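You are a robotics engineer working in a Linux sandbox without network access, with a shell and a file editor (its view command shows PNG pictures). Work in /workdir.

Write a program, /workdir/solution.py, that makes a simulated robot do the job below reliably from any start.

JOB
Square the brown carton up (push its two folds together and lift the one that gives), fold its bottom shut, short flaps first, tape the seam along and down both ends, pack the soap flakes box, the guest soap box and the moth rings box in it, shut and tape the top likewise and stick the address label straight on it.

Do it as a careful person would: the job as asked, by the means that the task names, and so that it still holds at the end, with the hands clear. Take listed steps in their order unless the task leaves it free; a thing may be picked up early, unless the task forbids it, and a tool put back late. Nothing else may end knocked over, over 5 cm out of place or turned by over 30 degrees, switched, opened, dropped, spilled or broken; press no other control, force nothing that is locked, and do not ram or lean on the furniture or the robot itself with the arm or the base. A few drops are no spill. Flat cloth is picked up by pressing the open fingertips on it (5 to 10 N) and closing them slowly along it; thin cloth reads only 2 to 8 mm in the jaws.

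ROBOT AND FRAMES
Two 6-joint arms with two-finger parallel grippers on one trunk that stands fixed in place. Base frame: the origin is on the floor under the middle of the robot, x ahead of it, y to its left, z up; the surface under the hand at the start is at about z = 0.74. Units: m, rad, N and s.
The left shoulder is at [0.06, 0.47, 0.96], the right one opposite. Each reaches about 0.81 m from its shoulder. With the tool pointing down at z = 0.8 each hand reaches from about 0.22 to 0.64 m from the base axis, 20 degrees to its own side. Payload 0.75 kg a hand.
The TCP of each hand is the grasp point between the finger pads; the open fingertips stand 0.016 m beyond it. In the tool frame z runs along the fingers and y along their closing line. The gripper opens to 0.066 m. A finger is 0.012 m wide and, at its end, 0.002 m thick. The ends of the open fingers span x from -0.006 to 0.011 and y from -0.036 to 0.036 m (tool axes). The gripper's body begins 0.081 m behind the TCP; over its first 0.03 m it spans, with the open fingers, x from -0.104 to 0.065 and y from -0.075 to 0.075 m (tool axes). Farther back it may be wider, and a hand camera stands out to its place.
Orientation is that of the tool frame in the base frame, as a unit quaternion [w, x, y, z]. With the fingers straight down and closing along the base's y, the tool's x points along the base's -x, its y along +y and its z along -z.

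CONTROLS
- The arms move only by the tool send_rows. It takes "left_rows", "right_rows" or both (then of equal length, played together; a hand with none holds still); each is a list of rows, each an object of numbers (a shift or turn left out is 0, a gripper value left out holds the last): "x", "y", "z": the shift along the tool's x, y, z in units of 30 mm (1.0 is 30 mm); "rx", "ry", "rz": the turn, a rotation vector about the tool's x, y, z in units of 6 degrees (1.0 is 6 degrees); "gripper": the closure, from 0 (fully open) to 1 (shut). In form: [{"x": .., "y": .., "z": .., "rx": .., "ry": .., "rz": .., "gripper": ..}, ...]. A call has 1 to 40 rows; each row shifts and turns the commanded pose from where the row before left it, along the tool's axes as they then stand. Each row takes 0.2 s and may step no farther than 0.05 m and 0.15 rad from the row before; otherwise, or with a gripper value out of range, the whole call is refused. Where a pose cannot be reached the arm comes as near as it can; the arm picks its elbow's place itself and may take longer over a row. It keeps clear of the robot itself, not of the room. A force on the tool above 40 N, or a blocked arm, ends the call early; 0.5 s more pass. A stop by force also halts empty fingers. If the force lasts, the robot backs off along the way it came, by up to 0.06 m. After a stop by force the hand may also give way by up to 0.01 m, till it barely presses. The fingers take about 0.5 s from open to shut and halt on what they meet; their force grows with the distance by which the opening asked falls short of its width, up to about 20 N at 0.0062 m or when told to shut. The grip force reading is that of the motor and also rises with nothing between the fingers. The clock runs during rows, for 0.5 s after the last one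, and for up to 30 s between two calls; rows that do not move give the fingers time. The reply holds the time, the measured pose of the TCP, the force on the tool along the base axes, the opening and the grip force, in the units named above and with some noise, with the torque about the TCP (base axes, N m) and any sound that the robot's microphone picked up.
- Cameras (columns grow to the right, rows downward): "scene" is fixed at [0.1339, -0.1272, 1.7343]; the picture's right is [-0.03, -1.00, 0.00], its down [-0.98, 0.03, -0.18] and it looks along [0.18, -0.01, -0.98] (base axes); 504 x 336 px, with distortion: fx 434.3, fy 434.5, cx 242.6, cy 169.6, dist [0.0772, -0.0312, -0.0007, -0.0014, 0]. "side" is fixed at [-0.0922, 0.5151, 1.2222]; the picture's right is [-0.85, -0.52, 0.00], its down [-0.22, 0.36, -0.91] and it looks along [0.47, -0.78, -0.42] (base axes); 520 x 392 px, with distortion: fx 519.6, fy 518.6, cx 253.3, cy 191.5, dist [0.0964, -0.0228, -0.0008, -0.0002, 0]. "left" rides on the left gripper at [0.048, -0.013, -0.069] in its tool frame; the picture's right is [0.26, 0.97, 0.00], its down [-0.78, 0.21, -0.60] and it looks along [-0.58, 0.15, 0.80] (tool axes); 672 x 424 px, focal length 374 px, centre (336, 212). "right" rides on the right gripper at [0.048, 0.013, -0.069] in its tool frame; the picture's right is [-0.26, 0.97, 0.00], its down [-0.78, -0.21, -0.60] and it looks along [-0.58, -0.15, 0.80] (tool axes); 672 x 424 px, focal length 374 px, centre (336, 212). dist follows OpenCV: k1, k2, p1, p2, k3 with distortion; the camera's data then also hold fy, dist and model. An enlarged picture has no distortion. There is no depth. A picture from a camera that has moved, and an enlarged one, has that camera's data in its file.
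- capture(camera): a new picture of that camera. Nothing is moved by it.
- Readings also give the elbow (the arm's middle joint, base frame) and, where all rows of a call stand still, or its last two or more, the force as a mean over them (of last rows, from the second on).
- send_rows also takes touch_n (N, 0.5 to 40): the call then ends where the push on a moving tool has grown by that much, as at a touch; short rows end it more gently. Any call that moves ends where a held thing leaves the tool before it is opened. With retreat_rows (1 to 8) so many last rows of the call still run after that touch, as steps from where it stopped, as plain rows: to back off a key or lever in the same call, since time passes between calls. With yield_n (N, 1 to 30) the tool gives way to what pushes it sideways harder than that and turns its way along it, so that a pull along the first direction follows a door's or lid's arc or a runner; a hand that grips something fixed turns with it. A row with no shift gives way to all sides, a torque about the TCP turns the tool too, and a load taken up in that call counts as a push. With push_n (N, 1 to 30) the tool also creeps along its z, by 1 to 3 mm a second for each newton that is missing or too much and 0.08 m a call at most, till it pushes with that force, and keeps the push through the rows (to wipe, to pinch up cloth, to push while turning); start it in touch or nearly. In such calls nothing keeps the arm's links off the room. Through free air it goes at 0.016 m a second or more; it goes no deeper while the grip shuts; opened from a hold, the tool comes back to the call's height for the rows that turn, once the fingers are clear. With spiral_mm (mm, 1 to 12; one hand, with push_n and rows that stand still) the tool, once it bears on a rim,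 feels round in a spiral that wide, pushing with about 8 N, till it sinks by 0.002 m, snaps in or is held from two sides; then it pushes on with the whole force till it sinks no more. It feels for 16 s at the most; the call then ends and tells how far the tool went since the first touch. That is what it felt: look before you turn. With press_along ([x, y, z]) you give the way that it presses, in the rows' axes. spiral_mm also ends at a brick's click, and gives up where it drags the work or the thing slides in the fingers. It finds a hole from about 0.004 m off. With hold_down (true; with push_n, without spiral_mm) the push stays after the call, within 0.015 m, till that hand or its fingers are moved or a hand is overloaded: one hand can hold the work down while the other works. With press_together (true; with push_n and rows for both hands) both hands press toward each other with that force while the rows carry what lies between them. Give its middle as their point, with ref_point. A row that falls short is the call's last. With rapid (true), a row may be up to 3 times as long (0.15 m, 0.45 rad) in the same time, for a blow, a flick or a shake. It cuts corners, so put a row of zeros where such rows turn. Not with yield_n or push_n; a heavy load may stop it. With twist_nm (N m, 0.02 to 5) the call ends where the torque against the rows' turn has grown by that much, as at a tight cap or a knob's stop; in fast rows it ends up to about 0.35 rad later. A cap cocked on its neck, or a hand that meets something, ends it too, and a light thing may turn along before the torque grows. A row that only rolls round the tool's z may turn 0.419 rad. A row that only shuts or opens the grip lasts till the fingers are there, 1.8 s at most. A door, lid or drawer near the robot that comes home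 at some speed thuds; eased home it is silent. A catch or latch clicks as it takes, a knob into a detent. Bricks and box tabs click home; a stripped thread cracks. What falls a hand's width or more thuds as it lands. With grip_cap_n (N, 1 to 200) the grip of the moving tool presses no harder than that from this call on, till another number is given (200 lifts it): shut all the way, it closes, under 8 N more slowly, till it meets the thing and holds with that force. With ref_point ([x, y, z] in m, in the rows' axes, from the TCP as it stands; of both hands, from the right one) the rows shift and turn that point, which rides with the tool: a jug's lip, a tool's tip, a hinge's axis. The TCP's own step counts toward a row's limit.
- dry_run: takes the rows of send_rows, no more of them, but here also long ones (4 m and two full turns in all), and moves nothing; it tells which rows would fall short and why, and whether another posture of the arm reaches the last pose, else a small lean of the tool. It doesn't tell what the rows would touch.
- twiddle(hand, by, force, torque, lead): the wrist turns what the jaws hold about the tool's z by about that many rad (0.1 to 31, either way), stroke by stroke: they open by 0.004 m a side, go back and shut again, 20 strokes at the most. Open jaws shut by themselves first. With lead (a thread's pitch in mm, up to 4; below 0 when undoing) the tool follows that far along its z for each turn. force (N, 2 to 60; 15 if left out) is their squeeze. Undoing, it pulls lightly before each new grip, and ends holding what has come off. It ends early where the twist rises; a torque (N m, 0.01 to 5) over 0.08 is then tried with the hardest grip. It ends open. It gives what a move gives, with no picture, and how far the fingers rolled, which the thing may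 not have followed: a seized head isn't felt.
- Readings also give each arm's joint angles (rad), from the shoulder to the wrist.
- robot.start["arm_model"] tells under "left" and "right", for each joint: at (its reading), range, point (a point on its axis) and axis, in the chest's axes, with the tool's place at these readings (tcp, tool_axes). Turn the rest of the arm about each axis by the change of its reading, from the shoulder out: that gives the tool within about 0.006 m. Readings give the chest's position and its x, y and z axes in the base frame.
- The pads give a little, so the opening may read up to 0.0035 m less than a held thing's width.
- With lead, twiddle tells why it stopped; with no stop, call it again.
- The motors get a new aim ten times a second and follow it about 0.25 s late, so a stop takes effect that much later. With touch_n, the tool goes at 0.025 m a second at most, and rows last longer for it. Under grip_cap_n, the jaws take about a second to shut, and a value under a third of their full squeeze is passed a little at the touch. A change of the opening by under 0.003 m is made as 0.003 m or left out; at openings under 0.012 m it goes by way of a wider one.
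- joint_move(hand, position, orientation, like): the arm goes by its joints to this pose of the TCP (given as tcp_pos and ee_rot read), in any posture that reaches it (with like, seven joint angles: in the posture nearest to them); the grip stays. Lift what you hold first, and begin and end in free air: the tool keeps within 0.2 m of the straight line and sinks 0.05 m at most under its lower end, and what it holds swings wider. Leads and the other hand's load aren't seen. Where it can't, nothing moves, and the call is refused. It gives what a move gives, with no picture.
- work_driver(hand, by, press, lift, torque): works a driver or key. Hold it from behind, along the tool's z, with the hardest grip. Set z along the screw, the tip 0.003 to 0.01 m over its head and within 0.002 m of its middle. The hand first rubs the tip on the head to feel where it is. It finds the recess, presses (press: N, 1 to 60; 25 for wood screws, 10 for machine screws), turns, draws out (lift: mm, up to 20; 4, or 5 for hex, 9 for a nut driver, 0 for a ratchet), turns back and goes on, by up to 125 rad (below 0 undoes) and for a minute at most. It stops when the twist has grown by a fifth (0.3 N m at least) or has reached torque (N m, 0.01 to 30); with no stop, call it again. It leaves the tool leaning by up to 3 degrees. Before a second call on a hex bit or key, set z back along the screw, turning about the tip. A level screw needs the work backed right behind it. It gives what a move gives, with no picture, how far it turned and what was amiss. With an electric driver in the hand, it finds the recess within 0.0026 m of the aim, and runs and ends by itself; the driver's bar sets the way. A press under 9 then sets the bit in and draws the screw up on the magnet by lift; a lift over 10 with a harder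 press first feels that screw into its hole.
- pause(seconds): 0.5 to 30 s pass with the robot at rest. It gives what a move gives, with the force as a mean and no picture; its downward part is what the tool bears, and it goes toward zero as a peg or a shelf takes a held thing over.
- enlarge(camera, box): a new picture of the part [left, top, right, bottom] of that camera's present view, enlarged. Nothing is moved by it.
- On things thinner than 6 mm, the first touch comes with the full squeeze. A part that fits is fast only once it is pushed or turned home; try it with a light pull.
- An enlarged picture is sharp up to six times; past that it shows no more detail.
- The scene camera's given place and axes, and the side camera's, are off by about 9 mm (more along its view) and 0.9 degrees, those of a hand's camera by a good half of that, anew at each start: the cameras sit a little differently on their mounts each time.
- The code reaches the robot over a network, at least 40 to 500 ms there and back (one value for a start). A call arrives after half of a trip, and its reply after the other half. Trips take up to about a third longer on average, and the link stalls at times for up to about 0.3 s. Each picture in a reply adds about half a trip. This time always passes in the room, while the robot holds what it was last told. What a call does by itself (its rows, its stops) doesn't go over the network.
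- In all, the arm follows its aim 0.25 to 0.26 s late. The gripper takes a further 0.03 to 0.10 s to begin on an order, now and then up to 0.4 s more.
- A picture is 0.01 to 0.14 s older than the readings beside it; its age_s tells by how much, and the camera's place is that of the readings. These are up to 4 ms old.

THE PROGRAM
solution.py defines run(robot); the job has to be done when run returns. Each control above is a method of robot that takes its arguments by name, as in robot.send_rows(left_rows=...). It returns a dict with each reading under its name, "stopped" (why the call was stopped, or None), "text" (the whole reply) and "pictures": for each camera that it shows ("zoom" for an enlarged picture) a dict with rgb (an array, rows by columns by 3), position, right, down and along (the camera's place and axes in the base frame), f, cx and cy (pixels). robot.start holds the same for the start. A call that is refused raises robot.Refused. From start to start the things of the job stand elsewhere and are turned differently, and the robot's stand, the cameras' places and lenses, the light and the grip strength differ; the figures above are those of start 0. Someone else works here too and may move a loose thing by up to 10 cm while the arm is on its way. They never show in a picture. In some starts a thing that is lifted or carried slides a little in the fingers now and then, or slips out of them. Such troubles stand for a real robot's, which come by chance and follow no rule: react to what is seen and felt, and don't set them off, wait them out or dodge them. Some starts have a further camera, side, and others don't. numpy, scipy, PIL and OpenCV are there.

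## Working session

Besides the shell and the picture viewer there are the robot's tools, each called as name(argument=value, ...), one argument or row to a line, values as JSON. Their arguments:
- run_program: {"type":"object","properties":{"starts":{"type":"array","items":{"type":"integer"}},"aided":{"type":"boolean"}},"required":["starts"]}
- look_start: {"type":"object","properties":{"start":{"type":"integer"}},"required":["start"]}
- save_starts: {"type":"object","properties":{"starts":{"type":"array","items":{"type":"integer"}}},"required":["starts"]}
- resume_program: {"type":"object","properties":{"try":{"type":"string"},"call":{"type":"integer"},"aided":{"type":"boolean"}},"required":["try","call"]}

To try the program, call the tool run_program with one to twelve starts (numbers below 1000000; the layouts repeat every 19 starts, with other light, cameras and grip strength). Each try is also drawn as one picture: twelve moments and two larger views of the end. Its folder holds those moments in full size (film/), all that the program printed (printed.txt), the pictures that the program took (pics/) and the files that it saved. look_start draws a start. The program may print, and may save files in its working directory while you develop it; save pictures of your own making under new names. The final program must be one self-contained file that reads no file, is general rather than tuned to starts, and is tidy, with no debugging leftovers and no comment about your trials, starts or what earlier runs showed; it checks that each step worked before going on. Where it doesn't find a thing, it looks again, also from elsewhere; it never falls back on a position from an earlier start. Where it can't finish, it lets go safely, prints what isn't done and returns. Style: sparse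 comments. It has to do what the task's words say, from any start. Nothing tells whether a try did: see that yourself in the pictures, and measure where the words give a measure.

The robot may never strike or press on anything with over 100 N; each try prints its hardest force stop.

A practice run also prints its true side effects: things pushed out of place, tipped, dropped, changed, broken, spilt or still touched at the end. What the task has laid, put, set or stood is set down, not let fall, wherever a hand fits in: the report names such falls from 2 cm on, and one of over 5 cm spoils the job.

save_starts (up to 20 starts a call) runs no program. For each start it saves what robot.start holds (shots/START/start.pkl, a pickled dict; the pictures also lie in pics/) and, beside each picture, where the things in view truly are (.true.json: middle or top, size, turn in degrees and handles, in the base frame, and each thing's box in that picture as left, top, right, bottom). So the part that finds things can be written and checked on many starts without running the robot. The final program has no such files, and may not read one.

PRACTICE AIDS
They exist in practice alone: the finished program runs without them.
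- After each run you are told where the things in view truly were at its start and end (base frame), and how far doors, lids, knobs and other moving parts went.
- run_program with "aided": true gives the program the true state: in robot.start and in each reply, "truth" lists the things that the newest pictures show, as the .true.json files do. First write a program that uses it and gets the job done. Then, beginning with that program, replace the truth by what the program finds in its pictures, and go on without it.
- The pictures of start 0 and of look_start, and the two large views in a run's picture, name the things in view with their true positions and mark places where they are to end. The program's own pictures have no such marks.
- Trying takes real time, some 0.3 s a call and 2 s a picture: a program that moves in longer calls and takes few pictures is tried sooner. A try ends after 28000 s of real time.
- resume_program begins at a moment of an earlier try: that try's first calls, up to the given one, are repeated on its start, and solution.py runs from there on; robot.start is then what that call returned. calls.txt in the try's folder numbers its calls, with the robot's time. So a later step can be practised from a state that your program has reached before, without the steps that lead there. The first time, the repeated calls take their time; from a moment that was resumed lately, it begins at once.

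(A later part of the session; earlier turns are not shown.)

```bash
cd /workdir && cat p/g_strokes.py
```

```text
# ---------------------------------------------------------------- strokes: what one hand does in a step

class Stroke:
    """Named phases of poses, made anew from the things as they were last seen, in one of several variants."""

    def __init__(self, make, hand, *things):
        self.make, self.hand, self.things = make, hand, things
        self.variant, self.path, self.slack = make.variants[0], None, None

    def phases(self, variant=None):
        return self.make(self.hand, *self.things, **(variant or self.variant))

    def __getitem__(self, phase):
        return self.phases()[phase]

    def touches(self):
        return [self.things[0].name if name == 'box' else name for name in self.make.touches]

    def tool(self):
        loads = [thing.load() for thing in self.things if isinstance(thing, HeldGun)]
        return joined([hand_shape(self.hand, self.make.width), *loads])


def stroke(width=OPEN, touches=('carton',), **choices):
    def declare(make):
        make.width, make.touches = width, touches
        make.variants = [dict(zip(choices, values)) for values in itertools.product(*choices.values())]
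        make.variants.sort(key=lambda variant: sum(choices[key].index(value) for key, value in variant.items()))
        return make
    return declare


def leaning(out, lean):
    """The direction of fingers that point down while the hand leans out."""
    return -Z * cos(lean) - out * sin(lean)


def raised(pose, by):
    return moved(pose, by * Z)


@stroke(touches=(), side=(0, -25, 25), steep=(48, 60), flip=(1, -1))
def watch(hand, thing, side, steep, flip):
    """Aims the hand's camera at a thing from its own side."""
    line = rot(Z, side) @ vec(0, -SIDE[hand] * cos(steep), sin(steep))
    return dict(start=[looking(hand, thing.middle() + 0.38 * line, thing.middle(), flip * Z)])


@stroke(lean=(25, 0, 42), sign=(1, -1))
def drag(hand, carton, target, lean, sign):
    """Both open fingertips press on the middle of the flat or folded carton and take it along."""
    along, depth = (0.075, 0.005) if carton.lying else (0, -0.001)

    def pose(c):
        axes = frame(leaning(SIDE[hand] * c.ex, lean), sign * c.ey)
        return tip_at(c.at(along, 0, depth + 0.0045 * sin(lean)), axes)
    first, last, clear = pose(carton), pose(target), 0.016 if carton.lying else 0.055
    return dict(start=[raised(first, clear + 0.045)], near=[raised(first, clear)], press=[first],
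                go=[pose(carton.towards(target, share)) for share in sweep(0, 1, 0.25)],
                away=[raised(last, clear + 0.045)])


def slanted(out, lean):
    return frame_x(leaning(out, lean), out * cos(lean) - Z * sin(lean))


@stroke(lean=(25, 12, 35))
def slide(hand, carton, target, lean):
    """One of two hands that take the flat carton between them by its folds."""
    def pose(c, gap, up=0.0):
        fold = (-0.108 - gap, 0, 0.001 + up) if hand == 'left' else (0.258 + gap, 0, 0.004 + up)
        return tip_at(c.at(*fold) + 0.009 * sin(lean) * Z, slanted(SIDE[hand] * c.ex, lean), x=-0.001)
    return dict(start=[pose(carton, 0.014, 0.06)], near=[pose(carton, 0.012, 0.014)], down=[pose(carton, 0.01)],
                clamp=[pose(carton, -0.003)],
                go=[moved(pose(carton.towards(target, share), -0.003), -0.7 * share * CLAMP_DRIFT) for share in sweep(0, 1, 0.25)],
                free=[pose(target, 0.012)], away=[pose(target, 0.014, 0.06)])


def wall_angles(c):
    """Where the walls stand now, and the angles at which to feel while they come apart."""
    first = c.wall if c.wall > 10 else 2
    return first, [angle for angle in (8, 20, 32) if angle > first], sweep(min(max(first, 32) + 4, 86), 90, 4.5)


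@stroke()
def stop_fold(hand, c):
    """Holds the fold that stays on the table."""
    def pose(angle, gap=0.0):
        lean = np.interp(angle, [25, 85], [3, 52])
        return tip_at(c.at(-0.105 - gap, 0, -0.001 + 0.009 * sin(lean)), slanted(-c.ex, lean), x=-0.001)
    first, opening, rest = wall_angles(c)
    return dict(start=[raised(pose(first, 0.012 + 0.03 * sin(first)), 0.06)], near=[raised(pose(first, 0.01), 0.012)],
                down=[pose(first, 0.008)], squeeze=[pose(first)], open=[*map(pose, opening)], upright=[*map(pose, rest)],
                away=[raised(pose(90, 0.03), 0.02), raised(pose(60, 0.08), 0.1)])


@stroke(lean=(30, 18))
def lift_fold(hand, c, lean):
    """Pushes the other fold toward it and lifts it over."""
    def pose(angle, gap=0.0):
        fold = vec(0.213 + 0.147 * cos(angle), 0.004 + 0.147 * sin(angle))
        x, z = fold + gap * unit(fold)
        depth = np.interp(angle, [20, 70], [0.0025, 0.005])
        return tip_at(c.at(x - 0.105, 0, z - np.interp(angle, [50, 90], [0, 0.008])),
                      slanted(c.ex, np.interp(angle, [30, 90], [lean, -10])), x=-0.001 - 0.42 * depth, depth=depth)
    first, opening, rest = wall_angles(c)
    return dict(start=[raised(pose(first, 0.014), 0.055)], near=[raised(pose(first, 0.012), 0.012)],
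                down=[pose(first, 0.012)], squeeze=[pose(first, -0.012 if opening else -0.004)],
                open=[pose(angle, -0.0133 + angle / 6000) for angle in opening],
                upright=[pose(angle, -0.005) for angle in rest],
                lift=[raised(pose(90, -0.005), 0.03)], away=[raised(pose(90, 0.02), 0.08)])


@stroke(0, swing=(30, 10), dip=(0.2, 0.45), sign=(1, -1))
def brace(hand, c, swing, dip, sign):
    """Folds a short bottom flap in while the carton lies, so that it keeps the walls from springing back."""
    def pose(angle, off=0.0):
        off, turn = off + 0.003, swing * angle / 100
        point = c.at(-0.1035 + 0.06 * sin(angle) - off * cos(angle), -0.05 - 0.06 * cos(angle) - off * sin(angle), 0.1)
        return tip_at(point, frame_x(c.axes @ vec(cos(turn), sin(turn), -dip), -sign * Z))
    return dict(start=[pose(0, 0.07)], near=[pose(0, 0.008)], fold=[pose(angle) for angle in sweep(0, 100, 8)],
                away=[pose(angle, 0.006) for angle in sweep(90, 10, 20)] + [pose(0, 0.06)])


# Arms that press toward each other yield forward.
CLAMP_DRIFT = 0.005 * X


def carried(start, via, end, turn, share, up=0.0):
    """The middle of the carton's walls and its attitude on its way to via, rolled toward the robot there, and on to the end."""
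    place, roll = start.towards(via, min(share, 1)).towards(end, max(share - 2, 0)), -turn * np.clip(share - 1, 0, 1)
    middle = 0.078 * Z if start.lying else -HEIGHT / 2 * Z
    lowest = ((corners(start.shape()) - middle) @ rot(X, roll)[2]).min()
    return vec(place.x, place.y, place.z - lowest + up), place.axes @ rot(X, roll), middle


def carry_shares(turn):
    return [0, 0.5, *sweep(1, 2, 10 / max(turn, 10)), 2.5, 3]


def carry_sweep(start, via, end, turn):
    ways = (carried(start, via, end, turn, share, 0.02) for share in carry_shares(turn))
    return joined(placed(start.shape(), centre - axes @ middle, axes) for centre, axes, middle in ways)


@stroke(twist=(-18, 18, 0, -36, 36), tilt=(7, 0, 14), sign=(1, -1))
def carry(hand, start, via, end, turn, twist, tilt, sign, squeeze=-0.004):
    """One of two hands that clamp the carton between its end walls."""
    def pose(share, gap, up=0.0):
        centre, axes, _ = carried(start, via, end, turn, share, up)
        centre = centre - CLAMP_DRIFT * (gap < 0 and share + up > 0)
        out, lean = SIDE[hand] * X, tilt * (1 - 2 * np.clip(share - 1, 0, 1) * (turn == 180))
        if start.lying:
            grip, tool = 0.022 * Z, frame(-out * cos(tilt - 7) + Y * sin(tilt - 7) * np.clip(share - 1, 0, 1), sign * Z)
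        else:
            grip, tool = (-0.012 if turn else 0.012) * Z, frame_x(leaning(out, 90 - lean), rot(X, twist) @ Z * sign)
        return tip_at(centre + axes @ (grip + out * (0.108 + gap)), axes @ tool)
    return dict(start=[pose(0, 0.05, 0.12)], near=[pose(0, 0.045, 0.03), pose(0, 0.025)], clamp=[pose(0, squeeze)],
                lift=[pose(0, squeeze, 0.02)], go=[pose(share, squeeze, 0.02) for share in carry_shares(turn)],
                lower=[pose(3, squeeze)], free=[pose(3, 0.025)], away=[pose(3, 0.045, 0.03), pose(3, 0.05, 0.12)])


def straddling(c, side, along, lean, tilt, sign):
    """One open finger folds a flap while the other comes down outside its wall and holds the carton back."""
    out = c.out(side)
    axes = frame(leaning(out, lean) * cos(tilt) + c.ex * sin(tilt), sign * (out * cos(lean) - Z * sin(lean)))
    return lambda angle, off=0.0: tip_at(c.on_flap(side, angle, OPEN * cos(lean) - 0.0055, off) + along, axes, y=-sign * 0.034)


@stroke(sign=(1, -1))
def hold_short(hand, c, sign):
    pose, rest = straddling(c, 'left', 0.032 * c.ey, 48, 0, sign), min(c.left, 60)
    return dict(start=[raised(pose(rest, 0.028), 0.06)], near=[pose(rest, 0.014)],
                half=[pose(angle) for angle in np.linspace(rest - 10, max(rest, 40), 11)],
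                fold=[pose(angle) for angle in np.linspace(max(rest, 40), 97, 9)],
                away=[moved(pose(97), 0.02 * Z - 0.03 * c.ex), moved(pose(97), 0.11 * Z - 0.08 * c.ex)])


@stroke()
def span_shorts(hand, c):
    """Folds the right flap with one finger; then each finger holds one short flap down."""
    def pose(angle, off=0.0, inward=0.0, lean=12):
        point = c.on_flap('right', angle, 0.055, off) + 0.032 * c.ey - inward * c.ex
        return tip_at(point, frame(leaning(c.ex, max(lean, 8 - angle)), -c.ex), y=-0.033)
    rest = min(c.right, 60)
    return dict(start=[raised(pose(rest, 0.02), 0.07)], near=[pose(rest, 0.014)],
                half=[pose(angle) for angle in np.linspace(rest - 10, max(rest, 40), 11)],
                fold=[pose(angle) for angle in np.linspace(max(rest, 40), 92, 9)],
                span=[pose(92, 0, 0.0185), pose(98, 0, 0.022, 0)],
                away=[raised(pose(98, 0, 0.022, 0), 0.02), pose(90, 0.1, -0.05, 30)])


@stroke(0.05, sign=(1, -1))
def pinch_long(hand, c, sign):
    """Takes the near flap by its end and rolls it about its crease, which puts no push on the carton."""
    def pose(angle, lead=0.0, back=0.0):
        roll = angle + lead
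        axes = frame(c.ex * cos(15) - (Z * cos(roll) + c.ey * sin(roll)) * sin(15), sign * (c.ey * cos(roll) - Z * sin(roll)))
        return tip_at(c.on_flap('near', angle, 0.056, -0.0017) - (0.083 + back) * c.ex, axes)
    rest = min(c.near, 42)
    return dict(start=[raised(pose(rest, 0, 0.075), 0.04)], near=[pose(rest, 0, 0.05)], around=[pose(rest)],
                fold=[pose(angle, min(angle - rest, 14)) for angle in sweep(rest, 72, 4.5)],
                back=[pose(angle) for angle in sweep(65, 42, 8)],
                away=[pose(42, 0, 0.06), moved(pose(42, 0, 0.06), 0.05 * (Z - c.ey))])


@stroke(sign=(1, -1))
def hold_long(hand, c, sign):
    pose, rest = straddling(c, 'near', -0.05 * c.ex, 22, 22, sign), min(c.near, 60)
    return dict(start=[moved(pose(rest, 0.04), 0.04 * Z - 0.05 * c.ex)], near=[pose(rest - 8, 0.025), pose(rest - 5, 0.006)],
                fold=[pose(angle) for angle in sweep(rest - 5, 98, 6.5)],
                away=[pose(75, 0.01), pose(50, 0.03), moved(pose(50, 0.03), 0.05 * Z - 0.04 * c.ex)])


@stroke(0, sign=(1, -1))
def push_long(hand, c, sign):
    axes, rest = frame_x(c.axes @ vec(-0.61, -0.18, -0.77), sign * Z), min(c.far, 60)

    def pose(angle, off=0.0):
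        return tip_at(c.on_flap('far', angle, 0.057, off + 0.003) - 0.04 * c.ex, axes)
    return dict(start=[moved(pose(rest, 0.03), 0.08 * Z + 0.04 * c.ex)], near=[raised(pose(rest, 0.025), 0.04), pose(rest, 0.016)],
                fold=[pose(angle) for angle in sweep(rest - 12, 96, 6.5)],
                away=[raised(pose(75), 0.02), raised(pose(65), 0.06), moved(pose(65), 0.09 * Z + 0.06 * c.ex)])


def spreading(hand, c, side, lean):
    out = SIDE[hand] * c.ex

    def pose(angle):
        return tip_at(c.on_flap(side, angle, 0.058, -0.0067), frame_x(leaning(out, lean), -out))
    inside = max(getattr(c, side), 0) + 16
    return dict(start=[moved(pose(inside), 0.08 * Z + 0.03 * out)], near=[raised(pose(inside), 0.035)], enter=[pose(inside)],
                bend=[pose(angle) for angle in sweep(16, -58, 6.5)],
                away=[*map(pose, (-45, -30, -12)), moved(pose(-12), 0.06 * Z + 0.02 * out), moved(pose(-12), 0.09 * Z + 0.05 * out)])


@stroke(0)
def spread_short(hand, c):
    return spreading(hand, c, hand, 20)


@stroke(0)
def spread_long(hand, c):
    return spreading(hand, c, {'left': 'near', 'right': 'far'}[hand], 35)


def handling(box, entry, target, tilt, offset, over, side):
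    """Grips a box from above and sets it down elsewhere; the target's turn says how the hand stands there."""
    def pose(b, up=0.0):
        return tip_at(b.at(0, offset, b.size[2] - 0.016 + up), b.axes @ rot(X, tilt) @ frame(-Z, -X))
    box = box.but(yaw=target.yaw + side + wrap(box.yaw - target.yaw - side, 90 if box.size[0] == box.size[1] else 180))
    return dict(start=[pose(box, 0.085)], near=[pose(box, 0.036)], around=[pose(box)], lift=[pose(box, over)],
                go=[pose(box.towards(entry, share), over) for share in sweep(0, 1, 0.25)], over=[pose(target, 0.62 * over)],
                above=[pose(target, 0.012)], down=[pose(target)], out=[pose(target, 0.03)],
                away=[pose(target, 0.62 * over), pose(entry, over)])


@stroke(touches=('box',), tilt=(0, 15, -15), side=(45, -45, 135, -135))
def park_box(hand, box, target, tilt, side):
    return handling(box, target, target, tilt, 0, 0.1, side)


# Where a box goes in the carton, how the hand tilts, and how far off the middle it grips.
PACKING = {'soap flakes box': (0.039, 0.014, 14, 0), 'guest soap box': (-0.037, -0.027, 0, 0.004),
           'moth rings box': (-0.035, 0.042, 18, -0.002)}


def packed(box, c, along=None):
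    x, y, _ = c.at(along or PACKING[box.name][0], PACKING[box.name][1])
    return box.but(x=x, y=y, yaw=c.yaw, height=0.008)


@stroke(touches=('carton', 'box'), side=(45, -45, 135, -135))
def pack_box(hand, box, c, side):
    return handling(box, packed(box, c, -0.045), packed(box, c), *PACKING[box.name][2:], 0.185, side)


def gun_arc(gun, angle, tilt):
    """The hand's pose on the handle when the gun is raised about its roller end."""
    ahead, up = 0.241 * (1 - cos(angle)) + 0.03 * sin(angle), 0.241 * sin(angle) - 0.03 * (1 - cos(angle))
    return gun.at(ahead, 0, up + 0.006), gun.axes @ rot(Y, -tilt) @ DOWN


def hanging(gun, tilt=0):
    return vec(0.35, gun.y, 1.09), rot(Y, -tilt) @ DOWN


@stroke(touches=('tape gun',))
def take_gun(hand, gun):
    """The gun swings down in the grip as it is raised; the hand tilts to meet it."""
    grip = gun_arc(gun, 0, 0)
    return dict(start=[raised(grip, 0.13)], near=[raised(grip, 0.05)], around=[grip],
                lift=[gun_arc(gun, angle, min(0.6 * angle, 38)) for angle in sweep(0, 66, 6)],
                hang=[raised(gun_arc(gun, 66, 38), 0.06), hanging(gun, -24), hanging(gun)])


@stroke(0.02, touches=('tape gun',))
def align_gun(hand, gun, held):
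    """Tilting lets the gun's weight turn it back in line with the fingers."""
    return dict(start=[hanging(gun)], tilt=[hanging(gun, math.copysign(26, held.swing)), hanging(gun)])


@stroke(touches=('tape gun',), tilt=(20, 30))
def lay_gun(hand, gun, swing, tilt):
    first = 90 - tilt - swing
    touch = gun_arc(gun, first, tilt)
    return dict(start=[hanging(gun)], near=[raised(touch, 0.06), raised(touch, 0.012)], touch=[touch],
                lay=[raised(gun_arc(gun, angle, tilt * angle / first), -0.002) for angle in sweep(first, 0, 5)],
                away=[raised(gun_arc(gun, 0, 0), 0.12)])


WALL_PRESSES = sweep(-0.003, 0.024, 0.003)


def rolling(c, held, x, z, lean, facing, press, give=6.2, skew=0.0):
    """The roller pressed on a place of the seam's line, on a face from 0 (left wall) by 90 (top) to 180 (right wall)."""
    def axes(angle):
        pull = rot(Z, skew) @ c.ex
        return np.column_stack([leaning(pull, angle), Z * sin(angle) - pull * cos(angle), cross(Z, pull)])
    roller = c.at(x, 0, z) + (Z * sin(facing) - c.ex * cos(facing)) * (0.0125 - press)
    origin, turn = held.but(give=0).in_hand()
    R = axes(lean - give) @ turn.T
    return roller - axes(lean) @ Gun.ROLLER - R @ origin + 0.006 * Z, R


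@stroke(0.02, touches=('tape gun',))
def show_gun(hand, c, held):
    return dict(start=[rolling(c, held, 0.1, 0.1, 45, 90, 0, 0)])


def holding(c, along, turn, lean, sign):
    axes = c.axes @ rot(Z, turn) @ frame(leaning(-X, lean), sign * Y)
    return lambda up, across=0.0: tip_at(c.at(along, across, up), axes)


@stroke(sign=(1, -1))
def hold_end(hand, c, sign):
    """Holds both long flaps down at the left end."""
    pose = holding(c, -0.08, 0, 42, sign)
    clear = moved(pose(0.11), -0.02 * c.ex)
    return dict(start=[clear], near=[pose(0.065)], press=[pose(-0.012)], away=[pose(0.04), clear])


@stroke(sign=(1, -1))
def hold_edge(hand, c, sign):
    """Holds the carton down by its near flap, clear of the seam."""
    pose = holding(c, -0.035, 80, 47, sign)
    return dict(start=[pose(0.08, -0.1)], near=[pose(0.025, -0.052)], press=[pose(-0.025, -0.052)],
                away=[pose(0.02, -0.052), pose(0.08, -0.1)])


@stroke(0.02, touches=('carton', 'tape gun'))
def tape_right(hand, c, held):
    """From the middle of the seam to the right end and down that wall."""
    pose = functools.partial(rolling, c, held)
    return dict(start=[pose(0.1, 0.1, 45, 90, 0, 0)], near=[pose(-0.02, 0.045, 45, 90, 0, 0), pose(-0.02, 0.015, 45, 90, 0, 0)],
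                press=[pose(-0.02, 0.0015, 45, 90, 0.012)],
                top=[pose(x, 0.0015, np.interp(x, [0.03, 0.108], [45, 60]), 90, 0.012) for x in sweep(-0.02, 0.108, 0.01)],
                edge=[pose(0.122, 0.004, 65, 135, 0, 4), pose(0.118, -0.02, 80, 180, 0, -4.3)],
                land=[pose(0.108, -0.02, 80, 180, press, -4.3) for press in WALL_PRESSES],
                wall=[pose(0.108, -0.052, 80, 180, press, -4.3) for press in WALL_PRESSES[::-1]],
                away=[pose(0.16, -0.02, 60, 180, 0, 0), pose(0.2, 0.05, 35, 180, 0, 0)])


@stroke(0.02, touches=('carton', 'tape gun'))
def tape_left(hand, c, held):
    """Up the left wall and along the seam, onto the first strip."""
    pose = functools.partial(rolling, c, held)
    return dict(start=[pose(0.06, 0.06, 33, 90, 0, 0)],
                near=[pose(-0.135, 0.035, 28, 0, 0, 0), pose(-0.118, -0.04, 17, 0, 0, 0, -5)],
                press=[pose(-0.108, -0.04, 16, 0, 0.018, skew=-5)],
                wall=[pose(-0.108, z, np.interp(z, [-0.04, 0], [16, 21]), 0, 0.018, skew=-5) for z in sweep(-0.04, 0, 0.005)],
                edge=[pose(-0.108, 0.0015, 21, facing, 0.018 - 0.008 * facing / 90, skew=-5 * cos(facing))
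                      for facing in sweep(11, 90, 12)],
                top=[pose(x, 0.0015, np.interp(x, [-0.108, 0], [21, 30]), 90, 0.012) for x in sweep(-0.1, 0, 0.01)],
                away=[pose(0.1, 0.08, 40, 90, 0, 0)])


LABEL_SIDE = -0.03


@stroke(0.026, touches=('carton', 'label feeder'), sign=(1, -1), turn=(-25, -5, -45))
def take_label(hand, label, c, sign, turn):
    """Pinches the end that juts out of the feeder, and lays the label's other end down first."""
    def pose(point, way, pitch, back=0.0):
        axes = rot(cross(Z, way), pitch) @ frame(rot(Z, turn) @ way, sign * Z)
        return tip_at(point - back * axes[:, 2], axes)
    end, spot, way = label.at(0, -0.042), c.at(-0.042, LABEL_SIDE, 0.002), c.ex
    high = max(spot[2] + 0.07 - end[2], 0.06)
    return dict(start=[raised(pose(end, label.ey, 12, 0.06), 0.06)], near=[pose(end, label.ey, 12, 0.04)],
                around=[pose(end, label.ey, 12)], peel=[raised(pose(end, label.ey, 12, 0.02), 0.03)],
                go=[raised(pose(end, label.ey, 12, 0.03), high), raised(pose(spot, way, 28), 0.07)],
                lay=[raised(pose(spot, way, 28), 0.012)],
                out=[moved(pose(spot, way, 28), 0.012 * Z - 0.035 * way)],
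                away=[moved(pose(spot, way, 28), 0.08 * Z - 0.08 * way)])


@stroke(0.04, sign=(1, -1), lean=(25, 10))
def press_label(hand, c, label, sign, lean):
    axes = frame(leaning(c.ex, lean), sign * c.ey)
    phases = dict(start=[tip_at(label.at(0, 0.07, 0.08), axes)])
    for i, along in enumerate((0.04, 0.015, -0.015, -0.04)):
        above = tip_at(label.at(0, along, 0.016), axes)
        phases.update({f'above {i}': [above], f'press {i}': [raised(above, -0.023)], f'lift {i}': [above]})
    return dict(phases, away=phases['start'])
```

```bash
cd /workdir && cat p/h_planning.py p/e_things.py
```

```text
# ---------------------------------------------------------------- choosing variants and places

ENOUGH = 0.015
Choice = collections.namedtuple('Choice', 'thing slack needs cost')


def rate(room, stroke, floor=-1.0):
    """Gives a stroke its roomiest variant and joint path, and tells its slack; anything below the floor is as bad."""
    hand, tool, best = stroke.hand, stroke.tool(), floor
    stroke.path = None
    for rank, variant in enumerate(stroke.make.variants):
        cap = ENOUGH - 0.0003 * rank
        if best >= cap:
            break
        poses = [pose for phase in stroke.phases(variant).values() for pose in phase]
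        for q in postures(hand, fill({hand: poses}, 0.04, 0.3)[hand]):
            q -= 2 * np.pi * np.round((q.max(0) + q.min(0)) / (4 * np.pi))
            if min(cap, spare_reach(q - room.arms.offset[hand])) > best:
                slack = min(cap, room.slack(hand, thinned(q), tool, stroke.touches())) - 0.0001 * (q[0, 4] < 0)
                if slack > best:
                    best, stroke.variant, stroke.path = slack, variant, q
    stroke.slack = best
    return best


def thinned(q, spacing=0.025):
    way = np.r_[0, np.cumsum(norm(np.diff(q, axis=0) * LEVER))]
    return q[np.r_[np.unique(way // spacing, return_index=True)[1], -1]]


def rate_all(room, needs, floor=-1.0, order=None):
    """The least slack among needs: strokes, solids that the carton sweeps, or plain numbers."""
    least, order = ENOUGH, order or list(range(len(needs)))
    for i in list(order):
        need = needs[i]
        least = min(least, rate(room, need, floor) if isinstance(need, Stroke) else
                    room.spare(need, ('carton',)) if isinstance(need, np.ndarray) else need)
        if least <= floor:
            order.insert(0, order.pop(order.index(i)))
            break
    return least


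def best_of(room, options, needs, found=None):
    """The best of (cost, option) pairs by the slack of what each needs, less its cost."""
    best, order = found or Choice(None, -1.0, [], 0), []
    for cost, option in sorted(options, key=lambda pair: pair[0]):
        if ENOUGH - 0.003 - cost <= best.slack - best.cost:
            break
        wanted = needs(option)
        order = order or list(range(len(wanted)))
        floor = best.slack - best.cost + cost
        slack = rate_all(room, wanted, floor, order)
        if slack > floor + 1e-9:
            best = Choice(option, slack, wanted, cost)
    if best.thing is None:
        raise Trouble('no place within reach')
    return best


def best_place(room, wish, needs, turning=1):
    """Searches around a wished place, from coarse to fine."""
    def around(centre, xs, ys, turns):
        for dx, dy, turn in itertools.product(xs, ys, np.unique(turning * turns)):
            thing = centre.but(x=centre.x + dx, y=centre.y + dy, yaw=centre.yaw + turn)
            yield 0.04 * norm(thing.at() - wish.at()) + 0.0002 * abs(thing.yaw - wish.yaw), thing
    best = best_of(room, around(wish, sweep(-0.048, 0.072, 0.024), sweep(-0.105, 0.105, 0.035), vec(0, -12, 12)), needs)
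    for size in (1, 1, 0.5):
        best = best_of(room, around(best.thing, *(size * vec(0, -step, step) for step in (0.01, 0.016, 6))), needs, best)
    return best


def on_table(room, carton):
    return corners(carton.solids()[::3])[..., 0].min() - room.near_edge - 0.008


def needs_to_square(room, c):
    square = c.but(wall=90)
    return [on_table(room, c), joined([c.solids(), square.solids(), c.but(wall=45).solids()]),
            Stroke(brace, 'left', square), Stroke(lift_fold, 'right', c), Stroke(stop_fold, 'left', c)]


def needs_to_shut(room, c):
    return [on_table(room, c), c.solids(), *(Stroke(make, 'left', c) for make in (pinch_long, hold_short, hold_long)),
            *(Stroke(make, 'right', c) for make in (span_shorts, push_long))]


def needs_to_pack(room, c):
    boxes = [Box(name=name, size=size, x=0.35, y=0.3, yaw=-90) for name, (size, _) in BOXES.items()]
    return [c.flaps(-58, -58).solids(), *(Stroke(pack_box, 'left', box, c) for box in boxes), *needs_to_shut(room, c.flaps(-26, -23)),
            *(Stroke(make, hand, c) for make in (spread_long, spread_short) for hand in HANDS)]


def needs_to_tape(room, c):
    held = HeldGun(z=0.006)
    return [on_table(room, c), c.solids(), Stroke(tape_right, 'right', c, held), Stroke(tape_left, 'right', c, held),
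            Stroke(hold_edge, 'left', c), Stroke(hold_end, 'left', c)]


def clamping(start, via, end, turn):
    return [Stroke(carry, hand, start, via, end, turn) for hand in HANDS]


def needs_to_carry(start, via, end, turn):
    return [carry_sweep(start, via, end, turn), *clamping(start, via, end, turn)]


def needs_to_shift(room, make, hands, start, end):
    """For one of the ways to move the carton without turning it over."""
    if make is carry:
        return needs_to_carry(start, start, end, 0)
    way = joined(start.towards(end, share).solids() for share in (0.33, 0.67, 1))
    return [room.spare(way, ('carton', 'platform')), *(Stroke(make, hand, start, end) for hand in hands)]


def label_spot(c):
    return Label(x=c.at(0, LABEL_SIDE)[0], y=c.at(0, LABEL_SIDE)[1], z=c.z, height=c.height + 0.0035, yaw=c.yaw - 90)


def needs_to_label(room, c, label):
    return [on_table(room, c), c.solids(), Stroke(take_label, 'left', label, c), Stroke(press_label, 'right', c, label_spot(c))]


def plan_places(room, flat, label):
    """A choice of where the carton is to be for each step."""
    plan = {}
    inverted = flat.but(lying=False, wall=90, legs=0).flaps(0, 0)
    upright = inverted.but(legs=90)

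    def choose(name, carton, x, y, needs):
        plan[name] = best_place(room, carton.but(x=x, y=y, yaw=-90), needs)
        return plan[name].thing
    shut = choose('bottom', inverted.but(wall=84, left=44), 0.335, -0.02, lambda c: needs_to_shut(room, c))
    lying = choose('square', flat.but(lying=True, wall=2, legs=0).flaps(0, 0), 0.35, -0.03,
                   lambda c: needs_to_square(room, c) + clamping(c.but(wall=85), shut, shut, 90)).but(wall=85, left=45)
    choose('stand', lying, *lying.towards(shut, 0.5).at()[:2], lambda via: needs_to_carry(lying, via, shut, 90))
    pack = choose('top', upright, 0.335, -0.02, lambda c: needs_to_pack(room, c))
    taped = choose('bottom tape', inverted.flaps(90, 90), 0.33, -0.11, lambda c: needs_to_tape(room, c))
    choose('turn over', taped, 0.34, -0.1, lambda via: needs_to_carry(via, via, pack, 180))
    taped = choose('top tape', upright.flaps(90, 90), 0.33, -0.11, lambda c: needs_to_tape(room, c))
    choose('label', taped, taped.x, taped.y, lambda c: needs_to_label(room, c, label))
    return plan


def swept(needs):
    """What the needs pass through near the table."""
    solids = joined(need if isinstance(need, np.ndarray) else arm_shape(need.hand, thinned(need.path), need.tool()).reshape(-1, 5, 3)
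                    for need in needs if not isinstance(need, float))
    return solids[corners(solids)[..., 2].min(1) < TABLE + 0.11]


def parking(room, box, carton, busy):
    """A choice of a spot where a box is out of the way of what is busy, and from where it can be packed."""
    def options():
        for x, y, yaw in itertools.product(sweep(room.near_edge + 0.04, 0.62, 0.025), sweep(0.1, room.left_edge - 0.04, 0.025),
                                           (-90, 0, -180, -45, -135, 90)):
            yield 0.01 * math.hypot(x - 0.35, y - 0.3), box.but(x=x, y=y, yaw=yaw)

    def needs(spot):
        solids = spot.solids()
        x, y, _ = corners(solids)[0].T
        return [min(x.min() - room.near_edge, room.left_edge - y.max()) - 0.005, gaps(solids[None], busy).min() - 0.015,
                room.spare(solids, (box.name,)) - 0.015, Stroke(park_box, 'left', spot, spot), Stroke(pack_box, 'left', spot, carton)]
    return best_of(room, options(), needs)


# ---------------------------------------------------------------- models of the things

# A colour is a hue relative to the table's, the range of its strength, and the range of its brightness.
CARD = (0.19, 0.24, (0.75, 2.5), (-2.2, 0.4))
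RED = (0.94, 0.0, (0.55, 1.3), (-2.2, 0.2))
ORANGE = (0.38, 0.65, (0.7, 1.4), (-2, 0.2))
WHITE = (-0.02, -0.06, (0, 1.5), (0.16, 1))
DARK = (-0.08, -0.12, (0, 2), (-3, -0.8))
BOXES = {'soap flakes box': ((0.05, 0.085, 0.06), (-0.37, -0.52, (0.6, 1.7), (-2, 0.3))),
         'guest soap box': ((0.045, 0.075, 0.04), (0.36, -0.22, (0.6, 1.7), (-2, 0.4))),
         'moth rings box': ((0.048, 0.048, 0.062), (-0.45, 0.29, (0.55, 1.7), (-2, 0.3)))}
LENGTH, WIDTH, HEIGHT, FLAP, BOARD = 0.21, 0.15, 0.096, 0.0755, 0.003
SIDES = {'near': -Y, 'right': X, 'far': Y, 'left': -X}
PLACE = dict(x=0.008, y=0.008, yaw=4)


class Thing:
    """A model that can be fitted to pictures: a shape(), a colour for each of its solids, a place and a turn.

    z is the level of what it stands on, height that of its origin above it; doubts are the values that a look may change.
    """
    x = y = yaw = height = 0.0
    z, doubts = TABLE, PLACE

    def __init__(self, **values):
        vars(self).update(values)

    def but(self, **values):
        return type(self)(**{**vars(self), **values})

    def become(self, other, **values):
        vars(self).update(vars(other), **values)

    @property
    def axes(self):
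        return np.array([self.ex, self.ey, Z]).T

    @property
    def ex(self):
        return vec(cos(self.yaw), sin(self.yaw), 0)

    @property
    def ey(self):
        return vec(-sin(self.yaw), cos(self.yaw), 0)

    def at(self, x=0.0, y=0.0, z=0.0):
        return vec(self.x, self.y, self.z + self.height) + self.axes @ vec(x, y, z)

    def solids(self):
        return placed(self.shape(), self.at(), self.axes)

    def bulk(self):
        return self.solids()

    def middle(self):
        return self.solids()[:, 0].mean(0)

    def distance(self, other):
        return norm(corners(self.solids()) - corners(other.solids())).mean()

    def variants(self):
        """How the thing may lie when it has to be looked for anew."""
        return [self]

    def towards(self, other, share):
        return self.but(**{key: getattr(self, key) + share * (getattr(other, key) - getattr(self, key))
                           for key in ('x', 'y', 'yaw')})


class Box(Thing):
    """Its x runs across the faces by which it is gripped."""

    def shape(self):
        return solid(self.size[2] / 2 * Z, vec(*self.size) / 2)

    def variants(self):
        sizes = dict.fromkeys((*sorted(np.delete(self.size, up)), self.size[up]) for up in (2, 1, 0))
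        return [self.but(size=size, yaw=self.yaw + turn, height=0.0) for size in sizes for turn in (0, 90)]


class Label(Thing):
    name, colours, height = 'address label', [WHITE], 0.075

    def shape(self):
        return solid(0 * Z, (0.0382, 0.0575, 0.0002))


class Feeder(Label):
    """With the label on it, which juts out along -y."""
    name, colours = 'label feeder', [WHITE, DARK]

    def shape(self):
        return joined([super().shape(), block((-0.059, -0.0236, -0.0005), (0.059, 0.0828, -0.075))])


def disc(centre, radius, half, n):
    return joined(solid(centre, (radius, radius * math.tan(math.pi / 2 / n), half), rot(Z, 180 * k / n)) for k in range(n))


GUN_HANDLE = 0.023


class Gun(Thing):
    """Its origin is the middle of the handle; x points ahead, and the roller lies toward -y."""
    name, colours, height = 'tape gun', [RED] + [ORANGE] * 6 + [RED] * 4, 0.029
    HANDLE, ROLL, ROLLER = solid(0 * Z, (0.0643, 0.0096, 0.0143)), vec(0.1238, 0.0275, 0), vec(0.229, -0.035, 0)
    BULK = joined([HANDLE, disc(ROLL, 0.052, 0.029, 4), solid(vec(0.187, -0.021, 0), (0.057, 0.014, 0.029), rot(Z, -18))])

    def shape(self):
        return joined([self.HANDLE, disc(self.ROLL, 0.052, 0.024, 6), disc(self.ROLL, 0.0355, 0.025, 4)])

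    def bulk(self):
        return placed(self.BULK, self.at(), self.axes)

    def variants(self):
        return [self.but(yaw=yaw) for yaw in range(-150, 181, 30)]


class HeldGun(Gun):
    """The gun hanging from the right hand: x, y, z are in the tool's frame; it swings about y and gives about x."""
    z = swing = give = 0.0
    tool, doubts = (0 * Z, np.eye(3)), dict(x=0.002, z=0.005, swing=4, give=2)

    def in_hand(self):
        return vec(self.x, self.y, self.z), rot(Y, -self.swing) @ rot(X, -self.give) @ rot(Y, -90)

    def load(self):
        return placed(self.BULK, *self.in_hand())

    def solids(self):
        return placed(placed(self.shape(), *self.in_hand()), *self.tool)


@functools.lru_cache(64)
def carton_shape(lying, wall, legs, *flaps):
    slant = vec(cos(wall), sin(wall), 0)
    first = vec(-LENGTH / 2, BOARD, 0) if lying else -LENGTH / 2 * X - WIDTH / 2 * slant
    folds = [first, first + LENGTH * X, first + LENGTH * X + WIDTH * slant, first + WIDTH * slant, first]
    upper = HEIGHT / 2 if lying else 0
    parts = []
    for side, flap, a, b in zip(SIDES, flaps, folds, folds[1:]):
        along, long = unit(b - a), side in ('near', 'far')
        out, half = cross(along, Z), norm(b - a) / 2
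        middle = (a + b) / 2 + out * BOARD / 2 + (upper - HEIGHT / 2) * Z
        parts.append(solid(middle, (half + BOARD * long, BOARD / 2, HEIGHT / 2), np.column_stack([along, out, Z])))
        for up, angle in ((Z, flap), (-Z, legs)):
            way = up * cos(angle) - out * sin(angle)
            hinge = middle + up * (HEIGHT / 2 - (0 if long else 0.0035))
            parts.append(solid(hinge + way * FLAP / 2, (half - 0.001, BOARD / 2, FLAP / 2),
                               np.column_stack([along, cross(way, along), way])))
    return placed(joined(parts), 0 * Z, rot(X, 90 * lying))


class Carton(Thing):
    """x points to the right. Lying, the origin is on the table under the lowest wall; standing, amid the upper opening.

    The named flaps are those of the end being worked on, from 0 (straight on) to 90 (folded); legs are the other four.
    """
    name, colours = 'carton', [CARD] * 12
    lying, wall, legs = True, 2.0, 0.0
    near = right = far = left = 0.0

    @property
    def height(self):
        return 0 if self.lying else 0.098 if self.legs else 0.172

    @property
    def doubts(self):
        if self.lying:
            return PLACE if self.wall < 6 else dict(PLACE, wall=5, left=8) if self.wall > 70 else dict(PLACE, wall=5)
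        return dict(PLACE, wall=3, **dict.fromkeys(SIDES, 8))

    def variants(self):
        return [self.but(wall=wall, left=44 * (wall == 84)) for wall in (2, 12, 25, 38, 50, 65, 84)] if self.lying else [self]

    def shape(self):
        return carton_shape(self.lying, self.wall, self.legs, self.near, self.right, self.far, self.left)

    def flaps(self, shorts, longs):
        return self.but(left=shorts, right=shorts, near=longs, far=longs)

    def holds(self, thing):
        return not self.lying and (np.abs((thing.at() - self.at()) @ self.axes)[:2] < (LENGTH / 2, WIDTH / 2)).all()

    def out(self, side):
        return self.axes @ SIDES[side]

    def on_flap(self, side, angle, reach, off=0.0):
        """A point of a flap's outer face at a fold angle, reach from the crease and off above the face."""
        half, drop = ((WIDTH + BOARD) / 2, 0) if side in ('near', 'far') else ((LENGTH + BOARD) / 2, 0.0035)
        off += 0.0017
        return (self.at(z=reach * cos(angle) + off * sin(angle) - drop)
                + self.out(side) * (half - reach * sin(angle) + off * cos(angle)))
```

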